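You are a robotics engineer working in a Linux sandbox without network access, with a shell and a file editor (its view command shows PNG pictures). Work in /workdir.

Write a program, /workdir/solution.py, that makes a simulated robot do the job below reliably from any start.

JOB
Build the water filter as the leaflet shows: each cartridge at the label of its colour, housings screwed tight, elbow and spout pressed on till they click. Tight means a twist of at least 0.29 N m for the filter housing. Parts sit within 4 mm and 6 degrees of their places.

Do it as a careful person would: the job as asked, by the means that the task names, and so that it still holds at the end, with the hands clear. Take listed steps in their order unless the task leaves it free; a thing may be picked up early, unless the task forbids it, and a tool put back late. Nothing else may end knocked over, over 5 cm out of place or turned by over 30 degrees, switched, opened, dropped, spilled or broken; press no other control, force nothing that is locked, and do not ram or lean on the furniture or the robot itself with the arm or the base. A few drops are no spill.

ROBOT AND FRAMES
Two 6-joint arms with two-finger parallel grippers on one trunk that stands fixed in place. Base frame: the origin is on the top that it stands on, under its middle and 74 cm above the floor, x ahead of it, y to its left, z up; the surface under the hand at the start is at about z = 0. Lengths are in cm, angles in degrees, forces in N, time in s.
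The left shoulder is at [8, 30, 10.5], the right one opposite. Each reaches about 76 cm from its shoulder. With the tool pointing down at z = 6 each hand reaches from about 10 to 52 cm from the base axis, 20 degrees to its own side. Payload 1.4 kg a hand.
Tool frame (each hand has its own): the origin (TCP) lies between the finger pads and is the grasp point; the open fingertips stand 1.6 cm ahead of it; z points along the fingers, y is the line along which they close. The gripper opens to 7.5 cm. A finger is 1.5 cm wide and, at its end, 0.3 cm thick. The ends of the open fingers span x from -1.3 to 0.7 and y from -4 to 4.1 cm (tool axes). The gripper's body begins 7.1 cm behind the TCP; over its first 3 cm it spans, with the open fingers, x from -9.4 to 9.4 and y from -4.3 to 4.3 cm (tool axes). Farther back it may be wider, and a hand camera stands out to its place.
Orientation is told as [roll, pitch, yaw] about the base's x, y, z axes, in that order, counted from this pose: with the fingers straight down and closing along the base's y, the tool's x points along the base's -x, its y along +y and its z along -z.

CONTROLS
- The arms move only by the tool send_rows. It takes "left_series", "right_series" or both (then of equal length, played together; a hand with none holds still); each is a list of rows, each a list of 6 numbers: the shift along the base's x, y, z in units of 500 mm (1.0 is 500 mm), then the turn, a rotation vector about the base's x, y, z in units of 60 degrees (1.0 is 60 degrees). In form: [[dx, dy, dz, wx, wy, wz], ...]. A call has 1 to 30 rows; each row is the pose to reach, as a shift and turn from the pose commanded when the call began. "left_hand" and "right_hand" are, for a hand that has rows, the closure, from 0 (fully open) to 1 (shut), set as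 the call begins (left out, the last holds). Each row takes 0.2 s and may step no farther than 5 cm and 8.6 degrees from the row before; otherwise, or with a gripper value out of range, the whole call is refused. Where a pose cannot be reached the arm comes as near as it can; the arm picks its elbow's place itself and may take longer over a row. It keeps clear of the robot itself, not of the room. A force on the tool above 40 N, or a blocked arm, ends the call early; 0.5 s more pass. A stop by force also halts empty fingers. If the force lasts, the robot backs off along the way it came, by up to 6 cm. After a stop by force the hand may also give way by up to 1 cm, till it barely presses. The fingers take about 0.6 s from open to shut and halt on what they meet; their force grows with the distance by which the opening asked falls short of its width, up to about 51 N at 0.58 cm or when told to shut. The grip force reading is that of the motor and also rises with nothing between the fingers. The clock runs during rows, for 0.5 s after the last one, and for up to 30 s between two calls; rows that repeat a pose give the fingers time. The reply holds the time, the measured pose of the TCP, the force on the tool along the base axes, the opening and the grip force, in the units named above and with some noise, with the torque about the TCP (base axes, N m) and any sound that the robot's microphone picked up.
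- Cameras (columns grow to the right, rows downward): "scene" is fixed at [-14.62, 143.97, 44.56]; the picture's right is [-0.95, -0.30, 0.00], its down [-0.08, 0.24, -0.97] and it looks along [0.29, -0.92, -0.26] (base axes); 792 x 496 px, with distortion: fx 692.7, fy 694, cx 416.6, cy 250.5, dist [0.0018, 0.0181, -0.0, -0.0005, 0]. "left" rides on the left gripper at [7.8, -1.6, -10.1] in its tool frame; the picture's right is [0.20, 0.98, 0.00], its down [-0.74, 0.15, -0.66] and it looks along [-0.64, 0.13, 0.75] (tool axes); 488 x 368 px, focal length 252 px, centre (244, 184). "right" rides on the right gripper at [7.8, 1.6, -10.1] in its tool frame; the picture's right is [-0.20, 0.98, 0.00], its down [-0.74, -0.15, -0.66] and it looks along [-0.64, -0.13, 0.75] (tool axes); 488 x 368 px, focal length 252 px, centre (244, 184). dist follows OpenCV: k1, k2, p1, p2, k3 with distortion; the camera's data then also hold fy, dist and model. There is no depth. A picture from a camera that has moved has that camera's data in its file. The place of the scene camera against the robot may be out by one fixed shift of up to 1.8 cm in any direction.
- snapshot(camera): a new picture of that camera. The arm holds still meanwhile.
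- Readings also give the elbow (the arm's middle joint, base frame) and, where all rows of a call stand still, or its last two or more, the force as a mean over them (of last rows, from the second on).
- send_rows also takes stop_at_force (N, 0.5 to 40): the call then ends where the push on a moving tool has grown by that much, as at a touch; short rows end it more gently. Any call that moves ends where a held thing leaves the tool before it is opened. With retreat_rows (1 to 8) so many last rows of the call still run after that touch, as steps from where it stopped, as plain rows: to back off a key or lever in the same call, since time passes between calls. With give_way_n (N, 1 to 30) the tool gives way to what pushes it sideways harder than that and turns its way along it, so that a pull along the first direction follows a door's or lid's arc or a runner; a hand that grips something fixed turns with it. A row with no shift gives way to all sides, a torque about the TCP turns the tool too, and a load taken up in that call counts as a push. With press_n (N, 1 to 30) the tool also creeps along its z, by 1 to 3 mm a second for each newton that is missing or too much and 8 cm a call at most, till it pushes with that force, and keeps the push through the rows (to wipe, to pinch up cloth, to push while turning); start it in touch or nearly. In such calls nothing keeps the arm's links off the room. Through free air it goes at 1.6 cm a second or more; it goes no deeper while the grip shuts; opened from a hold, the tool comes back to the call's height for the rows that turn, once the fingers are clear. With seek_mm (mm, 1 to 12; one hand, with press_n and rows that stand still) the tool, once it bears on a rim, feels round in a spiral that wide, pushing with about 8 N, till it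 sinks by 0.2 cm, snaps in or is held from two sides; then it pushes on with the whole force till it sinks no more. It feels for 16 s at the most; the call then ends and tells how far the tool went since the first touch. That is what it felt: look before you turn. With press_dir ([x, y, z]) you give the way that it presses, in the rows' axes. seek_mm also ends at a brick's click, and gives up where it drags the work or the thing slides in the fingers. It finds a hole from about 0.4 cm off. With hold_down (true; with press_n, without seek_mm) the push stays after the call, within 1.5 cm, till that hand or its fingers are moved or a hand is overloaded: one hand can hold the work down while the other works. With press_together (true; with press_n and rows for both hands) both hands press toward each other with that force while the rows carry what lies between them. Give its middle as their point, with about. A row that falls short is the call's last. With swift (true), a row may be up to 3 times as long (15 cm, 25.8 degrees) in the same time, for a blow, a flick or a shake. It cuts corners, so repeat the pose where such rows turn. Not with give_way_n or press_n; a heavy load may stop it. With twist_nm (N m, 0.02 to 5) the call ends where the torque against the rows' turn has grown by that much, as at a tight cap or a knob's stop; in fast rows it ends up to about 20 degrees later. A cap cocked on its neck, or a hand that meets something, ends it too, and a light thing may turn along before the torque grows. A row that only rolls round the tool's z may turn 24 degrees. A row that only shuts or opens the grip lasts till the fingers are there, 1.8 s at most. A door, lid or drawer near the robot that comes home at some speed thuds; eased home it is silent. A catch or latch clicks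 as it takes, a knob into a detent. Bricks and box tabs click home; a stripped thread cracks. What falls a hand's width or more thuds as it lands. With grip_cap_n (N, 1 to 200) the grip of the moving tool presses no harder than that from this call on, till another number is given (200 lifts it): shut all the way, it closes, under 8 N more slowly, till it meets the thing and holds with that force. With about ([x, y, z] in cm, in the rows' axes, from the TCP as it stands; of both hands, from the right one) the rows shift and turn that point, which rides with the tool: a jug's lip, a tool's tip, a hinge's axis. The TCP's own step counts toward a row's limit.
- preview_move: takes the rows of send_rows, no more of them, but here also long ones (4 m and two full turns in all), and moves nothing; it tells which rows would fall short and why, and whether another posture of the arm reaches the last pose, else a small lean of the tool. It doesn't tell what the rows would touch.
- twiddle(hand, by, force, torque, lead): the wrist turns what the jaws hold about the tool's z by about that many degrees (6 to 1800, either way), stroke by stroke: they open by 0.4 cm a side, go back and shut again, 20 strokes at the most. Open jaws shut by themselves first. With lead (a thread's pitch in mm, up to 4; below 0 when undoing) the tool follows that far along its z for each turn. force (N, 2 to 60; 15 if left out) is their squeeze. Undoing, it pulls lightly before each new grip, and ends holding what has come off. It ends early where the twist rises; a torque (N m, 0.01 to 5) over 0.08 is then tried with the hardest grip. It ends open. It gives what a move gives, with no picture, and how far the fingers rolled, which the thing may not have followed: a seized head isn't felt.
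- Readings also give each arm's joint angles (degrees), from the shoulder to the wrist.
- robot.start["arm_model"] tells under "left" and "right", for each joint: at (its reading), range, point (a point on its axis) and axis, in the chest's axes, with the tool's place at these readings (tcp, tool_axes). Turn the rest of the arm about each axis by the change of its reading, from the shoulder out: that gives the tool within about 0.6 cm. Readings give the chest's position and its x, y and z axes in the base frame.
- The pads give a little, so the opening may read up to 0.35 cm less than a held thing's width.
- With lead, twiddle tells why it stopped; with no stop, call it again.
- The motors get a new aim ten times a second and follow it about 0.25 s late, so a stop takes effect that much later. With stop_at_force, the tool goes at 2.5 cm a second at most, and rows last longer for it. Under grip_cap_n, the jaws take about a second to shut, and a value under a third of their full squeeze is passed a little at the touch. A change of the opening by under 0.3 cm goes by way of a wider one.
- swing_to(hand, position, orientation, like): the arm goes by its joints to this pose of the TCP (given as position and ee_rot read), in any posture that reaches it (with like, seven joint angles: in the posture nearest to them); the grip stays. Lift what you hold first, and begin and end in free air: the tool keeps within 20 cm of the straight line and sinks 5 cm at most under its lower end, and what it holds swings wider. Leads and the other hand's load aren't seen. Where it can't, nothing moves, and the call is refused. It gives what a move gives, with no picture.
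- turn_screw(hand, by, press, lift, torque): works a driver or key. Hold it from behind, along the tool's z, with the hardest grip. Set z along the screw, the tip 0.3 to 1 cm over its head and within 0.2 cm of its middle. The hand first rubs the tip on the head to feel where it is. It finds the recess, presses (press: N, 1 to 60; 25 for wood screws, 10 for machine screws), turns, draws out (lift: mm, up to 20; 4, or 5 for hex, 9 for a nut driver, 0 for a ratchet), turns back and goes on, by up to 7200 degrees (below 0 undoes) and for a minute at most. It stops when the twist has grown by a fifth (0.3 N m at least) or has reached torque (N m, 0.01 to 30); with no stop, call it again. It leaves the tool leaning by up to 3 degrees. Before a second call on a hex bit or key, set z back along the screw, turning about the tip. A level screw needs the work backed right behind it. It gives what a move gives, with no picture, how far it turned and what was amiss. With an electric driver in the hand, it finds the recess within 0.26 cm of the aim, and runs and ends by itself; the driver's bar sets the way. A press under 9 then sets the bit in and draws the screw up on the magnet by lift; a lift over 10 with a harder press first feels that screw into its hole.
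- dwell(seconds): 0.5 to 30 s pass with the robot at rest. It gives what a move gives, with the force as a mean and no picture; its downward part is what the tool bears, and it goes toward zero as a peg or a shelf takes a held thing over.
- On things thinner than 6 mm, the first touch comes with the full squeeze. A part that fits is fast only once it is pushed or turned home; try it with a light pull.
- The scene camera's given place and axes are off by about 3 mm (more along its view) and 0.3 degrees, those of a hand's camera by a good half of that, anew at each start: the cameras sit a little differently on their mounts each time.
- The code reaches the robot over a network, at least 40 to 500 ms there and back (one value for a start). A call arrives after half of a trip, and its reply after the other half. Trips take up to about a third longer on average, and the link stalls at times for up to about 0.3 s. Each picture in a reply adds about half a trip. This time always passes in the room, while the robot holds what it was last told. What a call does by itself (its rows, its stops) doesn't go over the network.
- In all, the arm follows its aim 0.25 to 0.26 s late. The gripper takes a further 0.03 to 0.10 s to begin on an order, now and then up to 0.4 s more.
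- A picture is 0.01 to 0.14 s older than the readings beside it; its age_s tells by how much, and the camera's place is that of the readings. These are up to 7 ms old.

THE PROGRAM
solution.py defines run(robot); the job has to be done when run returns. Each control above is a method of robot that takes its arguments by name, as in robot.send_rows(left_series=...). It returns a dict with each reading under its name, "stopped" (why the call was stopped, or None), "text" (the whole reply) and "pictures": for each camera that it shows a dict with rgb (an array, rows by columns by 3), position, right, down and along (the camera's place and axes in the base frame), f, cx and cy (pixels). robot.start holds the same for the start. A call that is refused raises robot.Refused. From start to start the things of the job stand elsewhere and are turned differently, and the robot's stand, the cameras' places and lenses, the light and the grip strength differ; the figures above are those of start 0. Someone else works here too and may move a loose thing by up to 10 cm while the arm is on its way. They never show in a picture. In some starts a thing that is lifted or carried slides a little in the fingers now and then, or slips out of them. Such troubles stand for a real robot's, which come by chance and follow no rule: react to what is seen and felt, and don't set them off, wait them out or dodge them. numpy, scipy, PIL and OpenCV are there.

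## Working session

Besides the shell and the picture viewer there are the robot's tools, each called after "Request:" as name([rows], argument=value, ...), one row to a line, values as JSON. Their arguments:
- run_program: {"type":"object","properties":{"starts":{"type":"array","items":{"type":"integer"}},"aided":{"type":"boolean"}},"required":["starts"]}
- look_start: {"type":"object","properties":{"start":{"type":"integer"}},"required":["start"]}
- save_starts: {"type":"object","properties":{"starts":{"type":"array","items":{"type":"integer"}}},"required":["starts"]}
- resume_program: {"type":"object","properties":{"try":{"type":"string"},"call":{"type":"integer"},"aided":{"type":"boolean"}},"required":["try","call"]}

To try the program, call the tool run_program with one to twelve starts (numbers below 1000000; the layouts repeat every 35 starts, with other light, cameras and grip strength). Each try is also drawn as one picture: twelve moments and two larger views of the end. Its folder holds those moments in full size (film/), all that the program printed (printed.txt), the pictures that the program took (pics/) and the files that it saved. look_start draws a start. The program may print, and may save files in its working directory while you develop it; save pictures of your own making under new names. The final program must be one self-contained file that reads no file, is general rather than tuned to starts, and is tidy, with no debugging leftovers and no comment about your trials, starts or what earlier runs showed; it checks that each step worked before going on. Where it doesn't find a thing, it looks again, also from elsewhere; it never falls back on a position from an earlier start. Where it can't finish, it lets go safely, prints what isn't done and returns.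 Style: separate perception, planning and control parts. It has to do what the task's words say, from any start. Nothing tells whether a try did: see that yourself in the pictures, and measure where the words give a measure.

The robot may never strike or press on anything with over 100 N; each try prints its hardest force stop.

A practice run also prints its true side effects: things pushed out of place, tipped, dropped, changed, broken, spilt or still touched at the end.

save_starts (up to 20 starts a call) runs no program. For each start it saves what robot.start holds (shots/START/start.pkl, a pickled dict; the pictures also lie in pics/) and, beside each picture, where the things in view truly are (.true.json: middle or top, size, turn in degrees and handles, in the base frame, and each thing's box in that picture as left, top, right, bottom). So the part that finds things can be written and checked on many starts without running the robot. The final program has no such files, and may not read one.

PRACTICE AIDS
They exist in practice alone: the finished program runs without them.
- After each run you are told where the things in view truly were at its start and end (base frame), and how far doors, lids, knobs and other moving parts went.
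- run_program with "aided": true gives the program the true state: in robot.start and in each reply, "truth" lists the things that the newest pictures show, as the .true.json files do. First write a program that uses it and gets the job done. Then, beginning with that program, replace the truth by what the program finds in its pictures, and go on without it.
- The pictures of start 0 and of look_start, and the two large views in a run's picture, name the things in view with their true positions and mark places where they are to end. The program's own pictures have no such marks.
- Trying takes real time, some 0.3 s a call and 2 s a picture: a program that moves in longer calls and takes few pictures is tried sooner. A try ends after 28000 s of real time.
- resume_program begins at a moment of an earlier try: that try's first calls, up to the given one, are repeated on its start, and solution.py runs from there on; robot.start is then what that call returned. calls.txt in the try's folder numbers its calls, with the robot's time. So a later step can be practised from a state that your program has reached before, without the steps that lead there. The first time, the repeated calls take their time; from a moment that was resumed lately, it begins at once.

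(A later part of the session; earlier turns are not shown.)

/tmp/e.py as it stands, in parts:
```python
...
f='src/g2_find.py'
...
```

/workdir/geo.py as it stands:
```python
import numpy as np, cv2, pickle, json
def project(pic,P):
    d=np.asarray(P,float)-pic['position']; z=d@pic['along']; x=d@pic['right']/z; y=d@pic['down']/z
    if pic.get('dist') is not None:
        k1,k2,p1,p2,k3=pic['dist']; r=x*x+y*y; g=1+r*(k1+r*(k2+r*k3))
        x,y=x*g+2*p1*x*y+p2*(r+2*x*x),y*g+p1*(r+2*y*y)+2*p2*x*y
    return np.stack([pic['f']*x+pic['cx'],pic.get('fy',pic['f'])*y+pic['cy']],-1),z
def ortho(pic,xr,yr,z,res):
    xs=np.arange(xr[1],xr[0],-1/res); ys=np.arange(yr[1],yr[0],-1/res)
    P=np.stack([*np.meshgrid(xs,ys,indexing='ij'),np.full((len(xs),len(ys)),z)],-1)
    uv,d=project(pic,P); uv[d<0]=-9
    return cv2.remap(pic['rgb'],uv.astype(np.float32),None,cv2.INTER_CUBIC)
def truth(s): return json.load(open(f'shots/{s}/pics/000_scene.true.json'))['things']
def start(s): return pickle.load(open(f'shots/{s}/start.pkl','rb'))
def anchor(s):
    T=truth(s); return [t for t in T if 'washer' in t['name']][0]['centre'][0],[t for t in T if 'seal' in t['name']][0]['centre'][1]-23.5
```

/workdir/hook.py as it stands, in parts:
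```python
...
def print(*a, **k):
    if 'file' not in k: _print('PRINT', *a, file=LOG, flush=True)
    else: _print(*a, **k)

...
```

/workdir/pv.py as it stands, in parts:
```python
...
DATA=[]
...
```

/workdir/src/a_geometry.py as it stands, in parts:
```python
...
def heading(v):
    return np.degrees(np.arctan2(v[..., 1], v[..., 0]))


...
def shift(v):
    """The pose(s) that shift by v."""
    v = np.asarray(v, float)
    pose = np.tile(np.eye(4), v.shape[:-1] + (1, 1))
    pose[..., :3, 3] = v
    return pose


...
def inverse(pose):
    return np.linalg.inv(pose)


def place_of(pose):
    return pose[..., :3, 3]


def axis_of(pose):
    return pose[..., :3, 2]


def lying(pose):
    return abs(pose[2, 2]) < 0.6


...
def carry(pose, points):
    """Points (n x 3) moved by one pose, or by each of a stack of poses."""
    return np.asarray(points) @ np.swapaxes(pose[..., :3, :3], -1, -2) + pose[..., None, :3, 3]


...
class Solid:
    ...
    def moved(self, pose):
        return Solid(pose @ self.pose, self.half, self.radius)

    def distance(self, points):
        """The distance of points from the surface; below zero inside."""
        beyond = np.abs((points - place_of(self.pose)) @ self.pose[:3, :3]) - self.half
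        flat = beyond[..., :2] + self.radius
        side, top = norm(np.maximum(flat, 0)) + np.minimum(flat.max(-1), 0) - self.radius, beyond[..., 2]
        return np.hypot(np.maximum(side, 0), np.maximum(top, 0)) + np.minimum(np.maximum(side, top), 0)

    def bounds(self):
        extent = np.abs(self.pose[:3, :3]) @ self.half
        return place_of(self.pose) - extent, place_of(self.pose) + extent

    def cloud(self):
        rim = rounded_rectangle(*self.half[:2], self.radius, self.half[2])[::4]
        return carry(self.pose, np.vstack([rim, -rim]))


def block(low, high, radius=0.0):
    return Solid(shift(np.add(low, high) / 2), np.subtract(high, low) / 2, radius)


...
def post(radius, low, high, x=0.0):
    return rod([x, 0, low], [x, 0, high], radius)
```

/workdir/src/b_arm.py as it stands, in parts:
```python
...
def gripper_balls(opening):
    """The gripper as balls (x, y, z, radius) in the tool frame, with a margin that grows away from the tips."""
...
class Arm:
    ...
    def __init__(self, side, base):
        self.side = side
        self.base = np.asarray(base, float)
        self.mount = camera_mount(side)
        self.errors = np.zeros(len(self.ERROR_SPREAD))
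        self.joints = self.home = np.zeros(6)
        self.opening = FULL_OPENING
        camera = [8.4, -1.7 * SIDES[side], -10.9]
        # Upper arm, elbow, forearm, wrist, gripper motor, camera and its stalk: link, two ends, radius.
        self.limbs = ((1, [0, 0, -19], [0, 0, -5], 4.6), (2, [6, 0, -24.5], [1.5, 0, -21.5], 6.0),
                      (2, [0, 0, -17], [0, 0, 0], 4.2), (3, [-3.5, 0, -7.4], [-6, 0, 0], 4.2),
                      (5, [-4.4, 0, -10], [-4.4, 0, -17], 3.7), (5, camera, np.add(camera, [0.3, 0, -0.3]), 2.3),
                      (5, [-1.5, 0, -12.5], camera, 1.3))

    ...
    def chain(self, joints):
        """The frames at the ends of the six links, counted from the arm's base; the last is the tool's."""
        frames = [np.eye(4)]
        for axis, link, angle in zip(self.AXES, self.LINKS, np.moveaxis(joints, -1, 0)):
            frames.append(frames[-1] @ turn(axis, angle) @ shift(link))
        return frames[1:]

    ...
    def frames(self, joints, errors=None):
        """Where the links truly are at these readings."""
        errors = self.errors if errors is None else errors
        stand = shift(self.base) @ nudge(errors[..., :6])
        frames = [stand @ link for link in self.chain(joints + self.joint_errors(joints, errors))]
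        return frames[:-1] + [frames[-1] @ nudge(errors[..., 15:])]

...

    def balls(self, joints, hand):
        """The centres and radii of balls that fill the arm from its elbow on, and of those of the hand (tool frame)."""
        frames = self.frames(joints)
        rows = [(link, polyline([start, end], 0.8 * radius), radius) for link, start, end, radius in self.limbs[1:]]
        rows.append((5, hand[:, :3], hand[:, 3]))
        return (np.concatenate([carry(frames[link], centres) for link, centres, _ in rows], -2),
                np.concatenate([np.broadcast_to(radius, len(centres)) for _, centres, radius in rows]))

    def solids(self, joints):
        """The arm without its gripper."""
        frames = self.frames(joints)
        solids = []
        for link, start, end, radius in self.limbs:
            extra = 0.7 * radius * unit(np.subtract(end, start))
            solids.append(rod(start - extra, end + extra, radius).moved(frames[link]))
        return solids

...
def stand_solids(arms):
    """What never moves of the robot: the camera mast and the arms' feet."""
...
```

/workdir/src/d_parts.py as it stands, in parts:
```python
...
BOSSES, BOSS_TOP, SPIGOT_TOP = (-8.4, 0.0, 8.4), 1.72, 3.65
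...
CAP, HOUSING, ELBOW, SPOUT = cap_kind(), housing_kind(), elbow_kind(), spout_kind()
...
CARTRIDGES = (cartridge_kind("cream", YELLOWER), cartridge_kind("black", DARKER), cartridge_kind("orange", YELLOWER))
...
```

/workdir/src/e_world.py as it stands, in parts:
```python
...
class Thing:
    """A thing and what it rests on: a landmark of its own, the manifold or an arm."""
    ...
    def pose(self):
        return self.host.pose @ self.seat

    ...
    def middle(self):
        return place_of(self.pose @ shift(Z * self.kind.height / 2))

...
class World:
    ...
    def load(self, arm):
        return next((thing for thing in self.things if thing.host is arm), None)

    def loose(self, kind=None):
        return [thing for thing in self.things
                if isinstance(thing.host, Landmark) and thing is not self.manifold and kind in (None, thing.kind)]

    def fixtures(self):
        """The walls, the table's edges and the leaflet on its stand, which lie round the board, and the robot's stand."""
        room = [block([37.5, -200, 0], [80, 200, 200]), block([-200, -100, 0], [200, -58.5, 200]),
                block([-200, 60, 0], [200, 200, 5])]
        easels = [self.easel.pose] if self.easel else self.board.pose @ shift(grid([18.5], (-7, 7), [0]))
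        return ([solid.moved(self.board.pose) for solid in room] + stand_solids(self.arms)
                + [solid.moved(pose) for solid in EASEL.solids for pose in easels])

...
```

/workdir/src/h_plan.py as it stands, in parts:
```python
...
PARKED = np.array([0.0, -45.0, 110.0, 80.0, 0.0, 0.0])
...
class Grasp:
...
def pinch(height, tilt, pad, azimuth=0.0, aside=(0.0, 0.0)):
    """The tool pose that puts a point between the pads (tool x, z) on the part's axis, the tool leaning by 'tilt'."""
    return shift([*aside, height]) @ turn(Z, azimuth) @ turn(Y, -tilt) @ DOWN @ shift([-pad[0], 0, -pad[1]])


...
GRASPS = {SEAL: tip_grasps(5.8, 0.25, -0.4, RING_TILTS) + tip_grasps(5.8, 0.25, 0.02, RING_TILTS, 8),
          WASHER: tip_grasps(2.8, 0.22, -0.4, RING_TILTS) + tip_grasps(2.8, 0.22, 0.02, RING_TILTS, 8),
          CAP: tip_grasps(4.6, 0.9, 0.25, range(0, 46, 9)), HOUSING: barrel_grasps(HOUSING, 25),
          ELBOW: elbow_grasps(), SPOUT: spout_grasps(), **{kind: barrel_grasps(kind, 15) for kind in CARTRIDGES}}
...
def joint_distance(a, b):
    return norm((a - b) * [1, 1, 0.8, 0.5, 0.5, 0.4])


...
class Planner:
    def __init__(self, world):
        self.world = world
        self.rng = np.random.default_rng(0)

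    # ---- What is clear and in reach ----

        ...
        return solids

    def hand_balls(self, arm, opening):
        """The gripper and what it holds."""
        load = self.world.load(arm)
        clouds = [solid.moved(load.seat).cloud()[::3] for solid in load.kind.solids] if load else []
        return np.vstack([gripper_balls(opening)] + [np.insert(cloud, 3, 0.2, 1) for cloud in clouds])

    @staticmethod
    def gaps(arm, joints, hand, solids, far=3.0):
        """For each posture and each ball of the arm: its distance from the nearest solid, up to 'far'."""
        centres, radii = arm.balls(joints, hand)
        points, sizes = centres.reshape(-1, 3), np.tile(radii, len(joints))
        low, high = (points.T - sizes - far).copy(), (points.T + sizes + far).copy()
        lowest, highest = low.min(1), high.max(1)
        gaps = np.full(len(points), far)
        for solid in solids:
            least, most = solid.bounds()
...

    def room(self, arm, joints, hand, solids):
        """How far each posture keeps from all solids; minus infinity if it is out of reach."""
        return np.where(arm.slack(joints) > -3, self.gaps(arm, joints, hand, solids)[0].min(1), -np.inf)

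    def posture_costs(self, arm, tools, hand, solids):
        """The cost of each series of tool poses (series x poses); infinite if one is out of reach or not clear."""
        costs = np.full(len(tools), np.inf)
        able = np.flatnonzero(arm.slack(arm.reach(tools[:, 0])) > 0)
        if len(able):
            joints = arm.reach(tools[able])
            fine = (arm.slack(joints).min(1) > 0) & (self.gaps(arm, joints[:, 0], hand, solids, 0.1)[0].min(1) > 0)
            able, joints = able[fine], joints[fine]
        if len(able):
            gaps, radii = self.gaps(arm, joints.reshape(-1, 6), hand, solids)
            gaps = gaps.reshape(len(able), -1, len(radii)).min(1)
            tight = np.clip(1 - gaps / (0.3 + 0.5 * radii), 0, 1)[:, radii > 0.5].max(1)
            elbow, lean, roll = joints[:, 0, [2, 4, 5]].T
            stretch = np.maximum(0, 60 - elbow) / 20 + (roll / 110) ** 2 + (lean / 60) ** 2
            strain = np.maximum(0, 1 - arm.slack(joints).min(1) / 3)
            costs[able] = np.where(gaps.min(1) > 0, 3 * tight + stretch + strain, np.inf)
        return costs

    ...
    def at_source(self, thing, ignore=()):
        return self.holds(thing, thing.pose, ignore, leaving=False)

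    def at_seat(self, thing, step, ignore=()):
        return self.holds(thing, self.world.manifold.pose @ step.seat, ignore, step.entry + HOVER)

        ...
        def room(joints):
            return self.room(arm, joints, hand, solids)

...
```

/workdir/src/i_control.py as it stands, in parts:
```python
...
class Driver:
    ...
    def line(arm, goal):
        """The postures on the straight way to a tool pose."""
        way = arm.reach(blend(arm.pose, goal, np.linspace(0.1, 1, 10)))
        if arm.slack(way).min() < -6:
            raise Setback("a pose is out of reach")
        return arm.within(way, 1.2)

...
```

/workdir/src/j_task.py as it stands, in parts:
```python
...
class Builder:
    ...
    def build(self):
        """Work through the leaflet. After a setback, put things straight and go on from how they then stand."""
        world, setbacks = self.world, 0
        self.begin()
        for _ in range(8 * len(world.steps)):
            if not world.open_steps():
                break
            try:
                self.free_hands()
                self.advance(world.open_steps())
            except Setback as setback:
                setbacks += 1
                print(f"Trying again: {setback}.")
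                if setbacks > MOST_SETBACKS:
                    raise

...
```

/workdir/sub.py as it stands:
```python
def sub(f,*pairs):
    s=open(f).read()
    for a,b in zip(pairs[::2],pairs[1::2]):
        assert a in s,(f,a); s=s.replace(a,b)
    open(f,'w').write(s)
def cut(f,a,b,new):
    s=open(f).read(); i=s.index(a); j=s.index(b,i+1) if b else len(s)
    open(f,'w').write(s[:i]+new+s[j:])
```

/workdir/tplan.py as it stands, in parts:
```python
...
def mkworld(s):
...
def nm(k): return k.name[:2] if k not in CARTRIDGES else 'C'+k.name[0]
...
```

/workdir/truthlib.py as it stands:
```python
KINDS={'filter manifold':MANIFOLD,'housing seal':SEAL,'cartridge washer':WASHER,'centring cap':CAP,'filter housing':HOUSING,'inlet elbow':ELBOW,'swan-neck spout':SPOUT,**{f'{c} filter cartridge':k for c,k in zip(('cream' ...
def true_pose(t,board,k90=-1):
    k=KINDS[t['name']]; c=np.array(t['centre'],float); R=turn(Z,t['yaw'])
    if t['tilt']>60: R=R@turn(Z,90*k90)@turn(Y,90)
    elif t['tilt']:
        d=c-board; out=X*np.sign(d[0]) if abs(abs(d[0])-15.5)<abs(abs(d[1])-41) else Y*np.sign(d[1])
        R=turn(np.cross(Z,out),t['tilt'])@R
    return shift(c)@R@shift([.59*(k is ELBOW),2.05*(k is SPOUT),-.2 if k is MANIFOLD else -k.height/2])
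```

View /workdir/v/a.png

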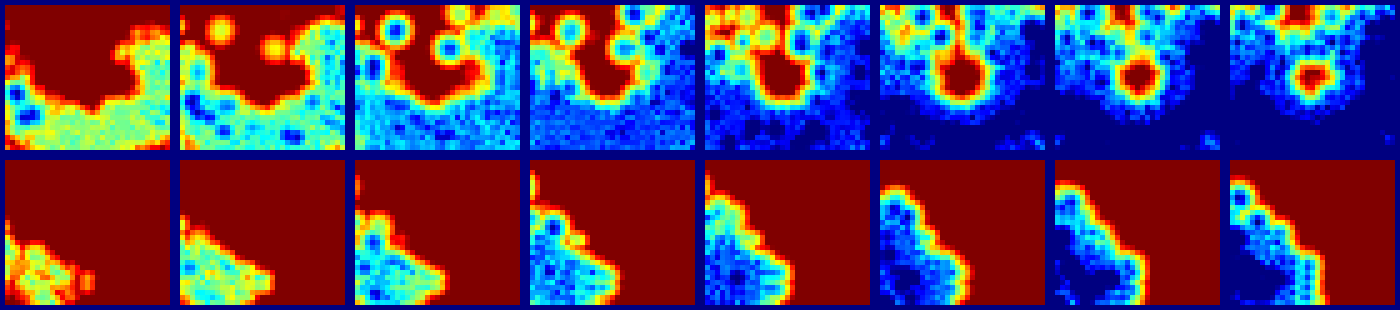

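```bash
cd /workdir && cat > pv3.py <<'EOF'
from pv import *
from scipy.optimize import least_squares
S=[]
for arms,arm,op,way,i,why in DATA:
    if why=='ok' or 'meet' in why and i>5:
        q=way[-1] if i is None else (way[i]+way[i-1])/2
        c,r=arm.balls(q,gripper_balls(op)); n=len(r)-len(gripper_balls(op))
        part=np.array([{6.0:0,4.2:0,3.7:1,2.3:2,1.3:3}[x] if j<n else 4 if j<n+20 else 5 for j,x in enumerate(r)])
        o=[a for a in arms if a is not arm][0]
        S.append((c,r,part,arm,o,carry(inverse(arm.frames(q)[1]),c),carry(inverse(o.frames(PARKED)[1]),c),i is not None,q,why))
N=['mast','h1','h2','sh','upper','oh1','oh2','osh','oupper']
def gaps(p,s):
    c,r,part,arm,o,cu,co=s[:7]; r=r+np.append(0,p[:5])[part]
    F=[block([-p[5],-p[6],-5],[p[5],p[6],p[7]],p[8]),block([-p[9],-p[10],-5],[p[9],p[10],p[11]],p[12]),post(p[13],0,p[14])]
    U=block([-p[15],-p[16],-26.4],[p[15],p[16],0],p[17])
    G=[np.min([x.distance(c) for x in stand_solids([])],0)+p[18]]+[x.distance(c-arm.base*[1,1,0]) for x in F]+[np.where(part>0,U.distance(cu),99)]
    G+=[x.distance(c-o.base*[1,1,0])-p[19] for x in F]+[U.distance(co)-p[19]]
    return np.array(G)-r
p0=np.array([0,0,0,0,0,5,11,2.5,1,5,8,5,3,5.6,15,3,3,2,1.2,1.5])
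def res(p):
    g=np.array([gaps(p,s).min() for s in S]); st=np.array([s[7] for s in S]); return np.append(np.where(st,g,np.minimum(g,0)),(p-p0)*W)
for W in (np.full(20,.3),np.r_[np.full(5,30),np.full(15,.3)]):
    p=least_squares(res,p0,loss='soft_l1',f_scale=.5,max_nfev=12,diff_step=None).x; print(p)
    R={}
    for s in S:
        G=gaps(p,s); a,b=np.unravel_index(G.argmin(),G.shape); R.setdefault((N[a],'arm motor cam stalk plate finger'.split()[s[2][b]]),([],[]))[not s[7]].append(G.min())
    for k in sorted(R):
        a,b=map(np.array,R[k])
        if len(a)>1: print(k,len(a),np.percentile(a,[0,25,50,75,100]),'ok',np.sort(b)[:2])
EOF
timeout 550 python pv3.py
```

```text
[ 0.  -0.7 -0.  -0.3  0.3  2.3 10.5  4.5  0.7  3.8 10.5  5.5  3.7  5.9 12.3  3.8  3.9  3.3  1.1  0.6]
('h1', 'finger') 10 [-0.5 -0.4 -0.   0.1  0.2] ok [0.9 1.5]
('h2', 'cam') 10 [-0.4  0.2  0.2  0.3  0.5] ok [1.2 1.8]
('h2', 'finger') 114 [-0.6 -0.1  0.   0.2  1. ] ok [-0.2 -0. ]
('h2', 'plate') 3 [-0.8 -0.5 -0.3  0.4  1. ] ok [0.5]
('h2', 'stalk') 2 [0.6 0.6 0.6 0.7 0.7] ok []
('mast', 'arm') 6 [-0.7 -0.2 -0.   0.2  0.5] ok [-0.8  1.9]
('mast', 'cam') 7 [-0.3  0.1  0.3  0.6  0.7] ok [-0.1  0.4]
('mast', 'finger') 18 [-0.8 -0.2  0.1  0.4  1. ] ok [-0.6 -0.3]
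('mast', 'plate') 9 [-1.1 -0.8  0.3  0.5  0.7] ok [-0.5 -0.4]
('oh1', 'finger') 3 [-0.3 -0.3 -0.2 -0.2 -0.2] ok []
('oh2', 'cam') 3 [-0.6  1.4  3.5  5.3  7.2] ok []
('oh2', 'finger') 15 [-0.7 -0.5 -0.2 -0.2  1.5] ok [0.  0.1]
('osh', 'finger') 7 [-0.9  1.2  2.8  4.6  6.4] ok [-1.  -0.3]
('osh', 'plate') 8 [-1.3 -0.3  0.6  2.5 11.5] ok [0.7 2.4]
('sh', 'cam') 43 [-1.5 -0.4 -0.2  0.3  0.9] ok [-0.7 -0.4]
('sh', 'finger') 97 [-0.7 -0.2  0.1  0.2  0.8] ok [-0.6 -0.6]
('sh', 'plate') 33 [-0.7 -0.2  0.   0.2  0.6] ok [-1.  -0.6]
('sh', 'stalk') 2 [-0.2 -0.2 -0.1 -0.   0. ] ok [1.6]
('upper', 'cam') 82 [-1.  -0.4  0.1  0.4  1. ] ok [-0.5 -0.4]
[ 0.  -0.1  0.  -0.   0.3  2.2 10.2  4.4  0.5  3.7 10.4  5.5  3.5  5.7 12.3  3.1  3.5  3.   1.3  0.6]
('h1', 'finger') 3 [-0.4 -0.4 -0.3 -0.   0.2] ok [1.7]
('h2', 'cam') 11 [-0.9 -0.3 -0.2 -0.2  0.2] ok [-0.5  0.7]
('h2', 'finger') 117 [-0.6 -0.1  0.1  0.2  0.6] ok [-0.2  0. ]
('h2', 'plate') 5 [-0.9 -0.5 -0.1  0.8  0.9] ok [0.3 0.4]
('mast', 'arm') 6 [-0.5 -0.   0.2  0.4  0.7] ok [-0.6  2.1]
('mast', 'cam') 7 [-0.7 -0.3 -0.1  0.2  0.3] ok [-0.5 -0. ]
('mast', 'finger') 16 [-0.7 -0.1  0.1  0.5  1.1] ok [-0.5 -0.1]
('mast', 'plate') 11 [-1.2 -0.8  0.2  0.5  1. ] ok [-0.6 -0.4]
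('oh1', 'finger') 3 [-0.2 -0.2 -0.2 -0.1 -0.1] ok []
('oh2', 'cam') 4 [-1.1 -0.6  1.3  3.9  6.7] ok []
('oh2', 'finger') 15 [-0.7 -0.5 -0.2 -0.1  1.6] ok [0.1 0.1]
('osh', 'finger') 6 [-0.8  0.6  3.3  5.2  6.5] ok [-0.9 -0.2]
('osh', 'plate') 9 [-1.4 -0.3  1.2  2.6 11.4] ok [0.6 2.3]
('sh', 'cam') 52 [-1.9 -0.8 -0.4 -0.   0.6] ok [-1.1 -0.8]
('sh', 'finger') 93 [-0.6 -0.   0.2  0.4  1.3] ok [-0.4 -0.4]
('sh', 'plate') 36 [-0.8 -0.3 -0.1  0.1  0.5] ok [-1.1 -0.7]
('upper', 'cam') 79 [-1.  -0.4  0.1  0.4  1. ] ok [-0.4 -0.3]
```

```bash
cd /workdir && cat > q.py <<'EOF'
from sub import *
sub('src/b_arm.py',
'''    def balls(self, joints, hand):''','''    def balls(self, joints, hand, errors=None):''',
'''        frames = self.frames(joints)
        rows = [''','''        frames = self.frames(joints, errors)
        rows = [''',
'''    def solids(self, joints):
''','''    def camera_gap(self, joints):
        """How far the hand's camera keeps from the upper arm, as the motors tell it."""
        frames = self.chain(joints)
        return post(6.2, -self.LINKS[1, 2], 0).distance(place_of(inverse(frames[1]) @ frames[5] @ shift(self.camera)))

    def solids(self, joints):
''',
'''        camera = [8.4''','''        self.camera = camera = [8.4''')
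open('src/b_arm.py','a').write('''

def guarded_solids(arm, arms):
    """The zones round the arms' feet into which the robot refuses to take an arm, going by its motors' readings."""
    solids = []
    for each in arms:
        more = 0.3 if each is arm else 0.9
        plate = block([-3.8 - more, -10.5 - more, -5], [3.8 + more, 10.5 + more, 5.5 + more], 3.5 + more)
        solids += [solid.moved(shift(each.base * [1, 1, 0])) for solid in (plate, post(5.8 + more, 0, 12.3 + more))]
    return solids
''')
open('src/a_geometry.py','a').write('''

def ball_gaps(centres, radii, solids, far):
    """The distance of each ball from the nearest solid, up to 'far'."""
    points, sizes = centres.reshape(-1, 3), np.broadcast_to(radii, centres.shape[:-1]).ravel()
    low, high = (points.T - sizes - far).copy(), (points.T + sizes + far).copy()
    lowest, highest = low.min(1), high.max(1)
    gaps = np.full(len(points), far)
    for solid in solids:
        least, most = solid.bounds()
        if np.all((lowest < most) & (highest > least)):
            near = np.flatnonzero(((low < most[:, None]) & (high > least[:, None])).all(0))
            gaps[near] = np.minimum(gaps[near], solid.distance(points[near]) - sizes[near])
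    return gaps.reshape(centres.shape[:-1])
''')
cut('src/h_plan.py','''    @staticmethod
    def gaps(''','''    def room(''','''    def gaps(self, arm, joints, hand, solids, far=3.0):
        """For each posture and each ball of the arm: its distance from the nearest solid or guarded zone."""
        centres, radii = arm.balls(joints, hand)
        guarded = ball_gaps(*arm.balls(joints, hand, 0 * arm.errors), guarded_solids(arm, self.world.arms), far)
        guarded[:, 0] = arm.camera_gap(joints)
        return np.minimum(ball_gaps(centres, radii, solids, far), guarded), radii

''')
sub('src/h_plan.py',
'''        self.rng = np.random.default_rng(0)
''','''        self.rng = np.random.default_rng(0)
        self.mishaps = {arm: [] for arm in world.arms}  # postures in which something went wrong
''',
'''            costs[able] = np.where(gaps.min(1) > 0, 3 * tight + stretch + strain, np.inf)''',
'''            unlucky = sum(np.exp(-(joint_distance(joints[:, 0], other) / 35) ** 2) for other in self.mishaps[arm])
            costs[able] = np.where(gaps.min(1) > 0, 3 * tight + stretch + strain + 3 * unlucky, np.inf)''')
sub('src/j_task.py','''                setbacks += 1
''','''                setbacks += 1
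                if self.move:
                    self.planner.mishaps[self.move.arm].append(self.move.arm.joints)
''')
EOF
python q.py; tail -30 src/a_geometry.py | head -12; cat tplan.py; python - <<'EOF'
import pickle
print([(s,pickle.load(open(f'/workdir/shots/{s}/start.pkl','rb'))['arm_model']['left']['point'][0][:2]) for s in range(40)])
EOF
```

```text
    def cloud(self):
        rim = rounded_rectangle(*self.half[:2], self.radius, self.half[2])[::4]
        return carry(self.pose, np.vstack([rim, -rim]))


def block(low, high, radius=0.0):
    return Solid(shift(np.add(low, high) / 2), np.subtract(high, low) / 2, radius)


def rod(start, end, radius):
    way = np.subtract(end, start)
    return Solid(shift(np.add(start, end) / 2) @ swing(Z, way), np.array([radius, radius, norm(way) / 2]), radius)
from dev import *
import geo,time
exec(open('truthlib.py').read())
EY={}
def mkworld(s):
    rng=np.random.default_rng(s); s%=35
    W=World(mkarms()); x0,y0=geo.anchor(s); B=shift([x0-9.5,y0,0]); W.board=Thing(BOARD,Landmark(B,B,np.eye(6))); W.uncharted=[]; W.easel=Thing(EASEL,W.board,shift([18.5,EY.get(s,0),0]))
    T=[t for t in geo.truth(s) if t['name'] in KINDS and KINDS[t['name']] not in (ELBOW,SPOUT)]
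    def add(t):
        k=KINDS[t['name']]; th=Thing(k,W.landmark(k,true_pose(t,B[:3,3])))
        if k in (ELBOW,SPOUT):
            P=np.vstack([x.cloud() for x in th.solids()])
            if min(x.distance(P).min() for x in W.fixtures()+[x for o in W.things for x in o.solids()])<1.5: return False
        W.things.append(th)
        if k is MANIFOLD: W.manifold=th
        return True
    for t in T: add(t)
    while not add(dict(name='inlet elbow',centre=[x0+rng.uniform(-4,5.5),y0+rng.uniform(10,17),2.4],yaw=rng.uniform(-180,180),tilt=0)): pass
    while not add(dict(name='swan-neck spout',centre=[x0+rng.uniform(-3,4),y0-rng.uniform(13,21),7.05],yaw=rng.uniform(-180,180),tilt=0)): pass
    for a in W.arms: a.joints=PARKED.copy(); a.errors=rng.normal(0,Arm.ERROR_SPREAD*.6)
    return W
def nm(k): return k.name[:2] if k not in CARTRIDGES else 'C'+k.name[0]
def sim(s):
    W=mkworld(s); P=Planner(W); o=[]; t0=time.time()
    for stage in leaflet():
        for it in range(12):
            todo=[st for st in stage if not st.part]
            if not todo: break
            m=P.next_move(todo)
            if not m or it==11:
                st=todo[0]; L=W.loose(st.kind)
                if L:
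                    th=L[0]; o.append(f"{nm(st.kind).upper()}!!"+('src' if np.isinf(P.at_source(th).costs).all() else '')+('dst' if np.isinf(P.at_seat(th,st).costs).all() else '')+('loop' if m else '')+f"{th.middle[:2].round()}y{heading(th.pose[:,0]):.0f}")
                else: th=Thing(st.kind,W.manifold,st.seat); W.things.append(th)
                th.host,th.seat=W.manifold,st.seat; st.part=th; continue
            th,a=m.thing,m.arm; tilt=np.degrees(np.arctan2(-m.grasp.pose[2,0],-m.grasp.pose[2,2]))
            if not m.step or m.cost>9: o.append(f"{nm(th.kind)}:{a.side[0]}{tilt:.0f}/{m.cost:.0f}"+('' if m.step else f">{m.target[0,3]:.0f},{m.target[1,3]:.0f}"+'L'*int(lying(m.target))))
            try:
                for b in W.arms:
                    if b is not a: P.route(b,PARKED,7); b.joints=PARKED.copy()
                P.route(a,P.lead_in(a,m.source@m.grasp.pose,m.grasp),m.grasp.opening)
                a.joints=a.reach(shift(Z*2.5)@m.source@m.grasp.pose); th.host,th.seat=a,inverse(m.grasp.pose)
                P.route(a,a.reach(shift(Z*(m.step.entry+2 if m.step else 2.5))@m.target@m.grasp.pose),m.grasp.width)
            except Setback as e: o.append('NOROUTE'+nm(th.kind))
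            a.joints=a.reach(m.target@m.grasp.pose@shift(-Z*m.grasp.standoff))
            if m.step:
                th.host,th.seat=W.manifold,m.step.seat; m.step.part=th
                if th.kind is HOUSING:
                    try:
                        a,g,a0,a1,_=P.strokes(th)
                        if a0-a1<120: o.append(f"[{a.side[0]}{angle_between(axis_of(g.pose),-Z):.0f} {a0-a1:.0f}]")
                    except Setback: o.append('[NONE!!]')
            else: th.rest_on(W.landmark(th.kind,m.target),m.target)
    print(s,f'{time.time()-t0:.0f}s',' '.join(o),flush=True)
if __name__=='__main__':
  for s in map(int,sys.argv[1:]): sim(s)
[(0, [6.0, 30.0]), (1, [6.0, 30.0]), (2, [6.0, 30.0]), (3, [6.0, 30.0]), (4, [6.0, 30.0]), (5, [6.0, 30.0]), (6, [6.0, 30.0]), (7, [6.0, 30.0]), (8, [6.0, 30.0]), (9, [6.0, 30.0]), (10, [6.0, 30.0]), (11, [6.0, 30.0]), (12, [6.0, 30.0]), (13, [6.0, 30.0]), (14, [6.0, 30.0]), (15, [6.0, 30.0]), (16, [6.0, 30.0]), (17, [6.0, 30.0]), (18, [6.0, 30.0]), (19, [6.0, 30.0]), (20, [6.0, 30.0]), (21, [6.0, 30.0]), (22, [6.0, 30.0]), (23, [6.0, 30.0]), (24, [6.0, 30.0]), (25, [6.0, 30.0]), (26, [6.0, 30.0]), (27, [6.0, 30.0]), (28, [6.0, 30.0]), (29, [6.0, 30.0]), (30, [6.0, 30.0]), (31, [6.0, 30.0]), (32, [6.0, 30.0]), (33, [6.0, 30.0]), (34, [6.0, 30.0]), (35, [6.0, 30.0]), (36, [6.0, 30.0]), (37, [6.0, 30.0]), (38, [6.0, 30.0]), (39, [6.0, 30.0])]
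```

```bash
cd /workdir && cat > tp <<'EOF'
#!/bin/bash
export OMP_NUM_THREADS=1 OPENBLAS_NUM_THREADS=1; echo "$@" | tr ' ' '\n' | timeout 575 xargs -P2 -n2 python tplan.py 2>&1 | sort -n
EOF
chmod +x tp; ./tp $(seq 0 34)
```

```text
0 7s Cb:l-60/6>30,48 ca:r18/3>16,6 el:l-0/4>16,2 sp:r15/1>16,-2
1 5s el:l-0/1>16,2
2 5s Cc:l-60/6>14,58 el:l-0/1>16,-2 SP!!dst[41. -2.]y82
3 3s 
4 5s HO!!src[ 55. -14.]y1 el:l15/1>34,44
5 6s Cb:l-60/6>32,44 HO!!dst[ 25. -20.]y134 el:l15/1>30,-12 SP!!dst[40.  1.]y-162
6 5s sp:l58/6>16,-2
7 9s wa:r-0/9 Cb:l60/6>14,8 el:l15/2>16,2 sp:r15/1>16,8 sp:l-0/1>16,2
8 4s 
9 6s ho:r12/1>16,-2 el:l15/2>36,34 sp:r15/2>16,-2
10 7s Cc:l60/6>36,34 Cb:l60/6>36,34 el:l15/1>38,26
11 7s Cc:l60/5>36,28 el:l15/4>36,24 sp:l58/7>16,-2
12 4s 
13 4s sp:r15/1>30,-12
14 6s Cb:l60/6>32,44 Co:l-0/3>14,8 sp:r58/5>34,-22
15 5s Cb:l-60/6>14,60 sp:r58/5>30,-12
16 4s CO!!src[13. 36.]y-83
17 5s ca:r-0/3>16,-2 el:l30/4>32,14
18 5s Co:l60/5>16,2 sp:r-0/3>16,-2
19 3s 
20 7s ho:r45/3>36,-20 el:l-0/1>14,8 sp:l58/6>16,-2
21 5s Cc:l-45/6>24,42 Cb:l-60/6>24,42 Co:l-60/6>30,48
22 6s ca:r36/6>26,-8 ho:r12/1>30,-12 el:l15/1>30,-12 sp:r45/4>30,-12
23 6s ca:r-0/1>16,-2 el:l-0/1>16,2 sp:r15/1>16,-2
24 7s Cb:l-60/6>32,44 el:l-0/1>32,44 sp:l30/2>30,-12 sp:r-0/1>14,-10
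25 8s Cb:l-60/6>30,54 Co:l60/5>30,48 ca:r-0/1>16,-2 el:l15/1>16,2 sp:r15/1>16,-2
26 6s el:r-0/4>24,6 sp:r15/4>16,-2
27 5s Cc:l-60/6>32,44 el:l-0/1>16,2
28 4s wa:l40/12 ho:r12/1>16,8
29 5s ca:r-0/1>16,6 el:l-0/4>16,2
30 7s ho:r75/7>36,-20 el:l-0/1>14,6
31 4s ho:r-0/1>16,-2
32 9s Cc:l-60/6>30,48 Co:l60/5>22,54 sp:l15/1>32,44 el:l-0/1>18,-8 sp:l45/3>30,-12
33 6s el:l-0/1>16,2
34 4s Cb:l-60/6>30,48
```

```bash
cd /workdir && cat > q.py <<'EOF'
from tplan import *
import sys
ims=[]
for s in (2,5,4,16):
    W=mkworld(s); k=5; im=np.full((75*k,130*k,3),255,np.uint8)
    def P(c): return np.int32(np.c_[(65-c[:,1])*k,(70-c[:,0])*k])
    for so in W.board.solids()+W.fixtures()[3:]: cv2.polylines(im,[cv2.convexHull(P(so.cloud()))],True,(150,150,150))
    for t in W.things:
        for so in t.solids(): cv2.polylines(im,[cv2.convexHull(P(so.cloud()))],True,(0,0,200))
        cv2.putText(im,nm(t.kind),tuple(map(int,P(t.middle[None])[0])),0,.4,(0,0,0))
    o=carry(W.manifold.pose,[[14.3,0,0],[14.3,-5.8,0]]); cv2.line(im,*map(lambda p:tuple(map(int,p)),P(o)),(255,0,0),3)
    cv2.putText(im,str(s),(5,20),0,.7,(0,0,0)); ims.append(im); print(s,place_of(W.manifold.pose),heading(W.manifold.pose[:,0]),o[0])
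cv2.imwrite('v/a.png',np.vstack([np.hstack(ims[:2]),np.hstack(ims[2:])]))
EOF
python q.py; grep -h -o '"name": "water filter leaflet"[^}]*' shots/{2,4,5,37,39}/pics/*.true.json shots/{2,4,5,37,39}/*.true.json 2>/dev/null | head -3
```

```text
2 [24.5 15.1  3.9] 117.0 [18.01 27.84  3.9 ]
5 [21.9 15.6  3.9] 104.0 [18.44 29.48  3.9 ]
4 [24.  18.8  3.9] -89.99999999999999 [24.   4.5  3.9]
16 [28.5  6.   3.9] -89.99999999999999 [28.5 -8.3  3.9]
```

View /workdir/v/a.png

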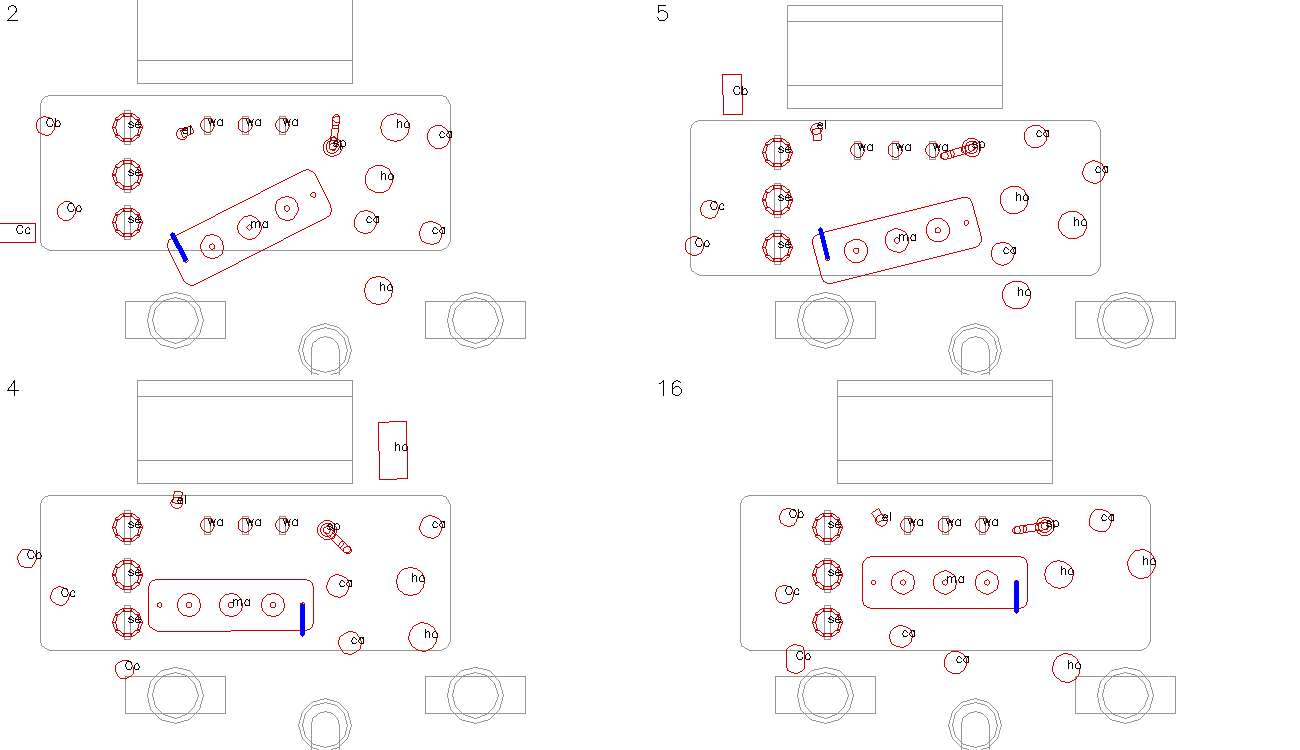

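```bash
cd /workdir && cat > q.py <<'EOF'
from tplan import *
import h_plan
def scan(P,th,f,cands):
    old=GRASPS[th.kind]; GRASPS[th.kind]=[g for _,g in cands]; H=f(); GRASPS[th.kind]=old
    return [(a.side[0],*n,round(c,1)) for a,cs in zip(P.world.arms,H.costs) for (n,_),c in zip(cands,cs.tolist()) if np.isfinite(c)]
for s in (4,39,74):
    W=mkworld(s); P=Planner(W); th=[t for t in W.loose(HOUSING) if lying(t.pose)][0]; W.things=[W.manifold,th]
    print(s,axis_of(th.pose),scan(P,th,lambda:P.at_source(th),[((h,t),Grasp(pinch(h,t,(0,.6)),5.7,0)) for h in (3,5,7,9.8) for t in (-135,-120,-105,-90,-75,-60,-45,45,60,75,90,105,120,135)]))
for s in (16,51,86,121):
    W=mkworld(s); P=Planner(W); th=W.loose(CARTRIDGES[2])[0]; W.things=[W.manifold,th]
    print(s,axis_of(th.pose),scan(P,th,lambda:P.at_source(th),[((h,t,so),Grasp(pinch(h,t,(0,.6)),3.8,0,standoff=so)) for h in (7,) for so in (3,5) for t in range(-60,50,10)]))
for s in (2,37,72,5,40,75):
    W=mkworld(s); P=Planner(W); th=W.loose(SPOUT)[0]; ho=W.loose(HOUSING)[0]; W.things=[W.manifold,th]+[Thing(HOUSING,W.manifold,shift([x,0,.5])) for x in BOSSES]
    print(s,scan(P,th,lambda:P.at_seat(th,W.steps[-1]),[((h,t,az),Grasp(pinch(h,t,(-.2,.2),az),.8,0)) for h in (7.5,8.7,10.2) for az in (-90,90) for t in range(-30,70,8)]))
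    print('   ',scan(P,th,lambda:P.at_seat(th,W.steps[-1]),[((h,t,az),Grasp(pinch(h,t,(0,.7),az),.8,0)) for h in (5,7,8.7) for az in range(-180,1,20) for t in (30,45,60,75)]))
    W.things.pop(); print('   ho',scan(P,ho,lambda:P.at_seat(ho,W.steps[-3]),[((h,t),Grasp(pinch(h,t,(-.3,.2)),5.7,0)) for h in (9.85,) for t in range(30,80,6)]))
EOF
python q.py
```

```text
4 [1.   0.02 0.  ] [('l', 3, 135, 3.7), ('r', 3, 105, 0.8), ('r', 3, 120, 0.3), ('r', 3, 135, 0.3), ('r', 5, 105, 1.8), ('r', 5, 120, 0.3), ('r', 5, 135, 0.3), ('r', 7, 120, 0.3), ('r', 7, 135, 0.3), ('r', 9.8, 120, 0.7), ('r', 9.8, 135, 0.3)]
39 [1.   0.02 0.  ] [('l', 3, 135, 3.8), ('r', 3, 105, 0.5), ('r', 3, 120, 0.3), ('r', 3, 135, 0.4), ('r', 5, 105, 1.2), ('r', 5, 120, 0.3), ('r', 5, 135, 0.4), ('r', 7, 105, 2.4), ('r', 7, 120, 0.3), ('r', 7, 135, 0.4), ('r', 9.8, 120, 0.5), ('r', 9.8, 135, 0.4)]
74 [1.   0.02 0.  ] [('l', 3, 135, 3.5), ('r', 3, 105, 0.7), ('r', 3, 120, 0.3), ('r', 3, 135, 0.4), ('r', 5, 105, 1.6), ('r', 5, 120, 0.3), ('r', 5, 135, 0.4), ('r', 7, 105, 3.3), ('r', 7, 120, 0.3), ('r', 7, 135, 0.4), ('r', 9.8, 120, 0.7), ('r', 9.8, 135, 0.4)]
16 [-0.28  0.    0.96] []
51 [-0.28  0.    0.96] []
86 [-0.28  0.    0.96] [('l', 7, -20, 3, 4.3), ('l', 7, -10, 3, 4.0)]
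121 [-0.28  0.    0.96] []
2 []
    []
   ho [('l', 9.85, 36, 1.2), ('l', 9.85, 42, 1.2), ('r', 9.85, 54, 1.3), ('r', 9.85, 60, 1.7), ('r', 9.85, 66, 3.2)]
37 []
    []
   ho [('l', 9.85, 36, 2.1), ('l', 9.85, 42, 1.1)]
72 []
    []
   ho [('l', 9.85, 36, 3.8), ('r', 9.85, 54, 1.3), ('r', 9.85, 60, 1.8), ('r', 9.85, 66, 3.2)]
5 []
    []
   ho []
40 []
    [('l', 8.7, 30, -100, 3.3)]
   ho []
75 []
    []
   ho []
```

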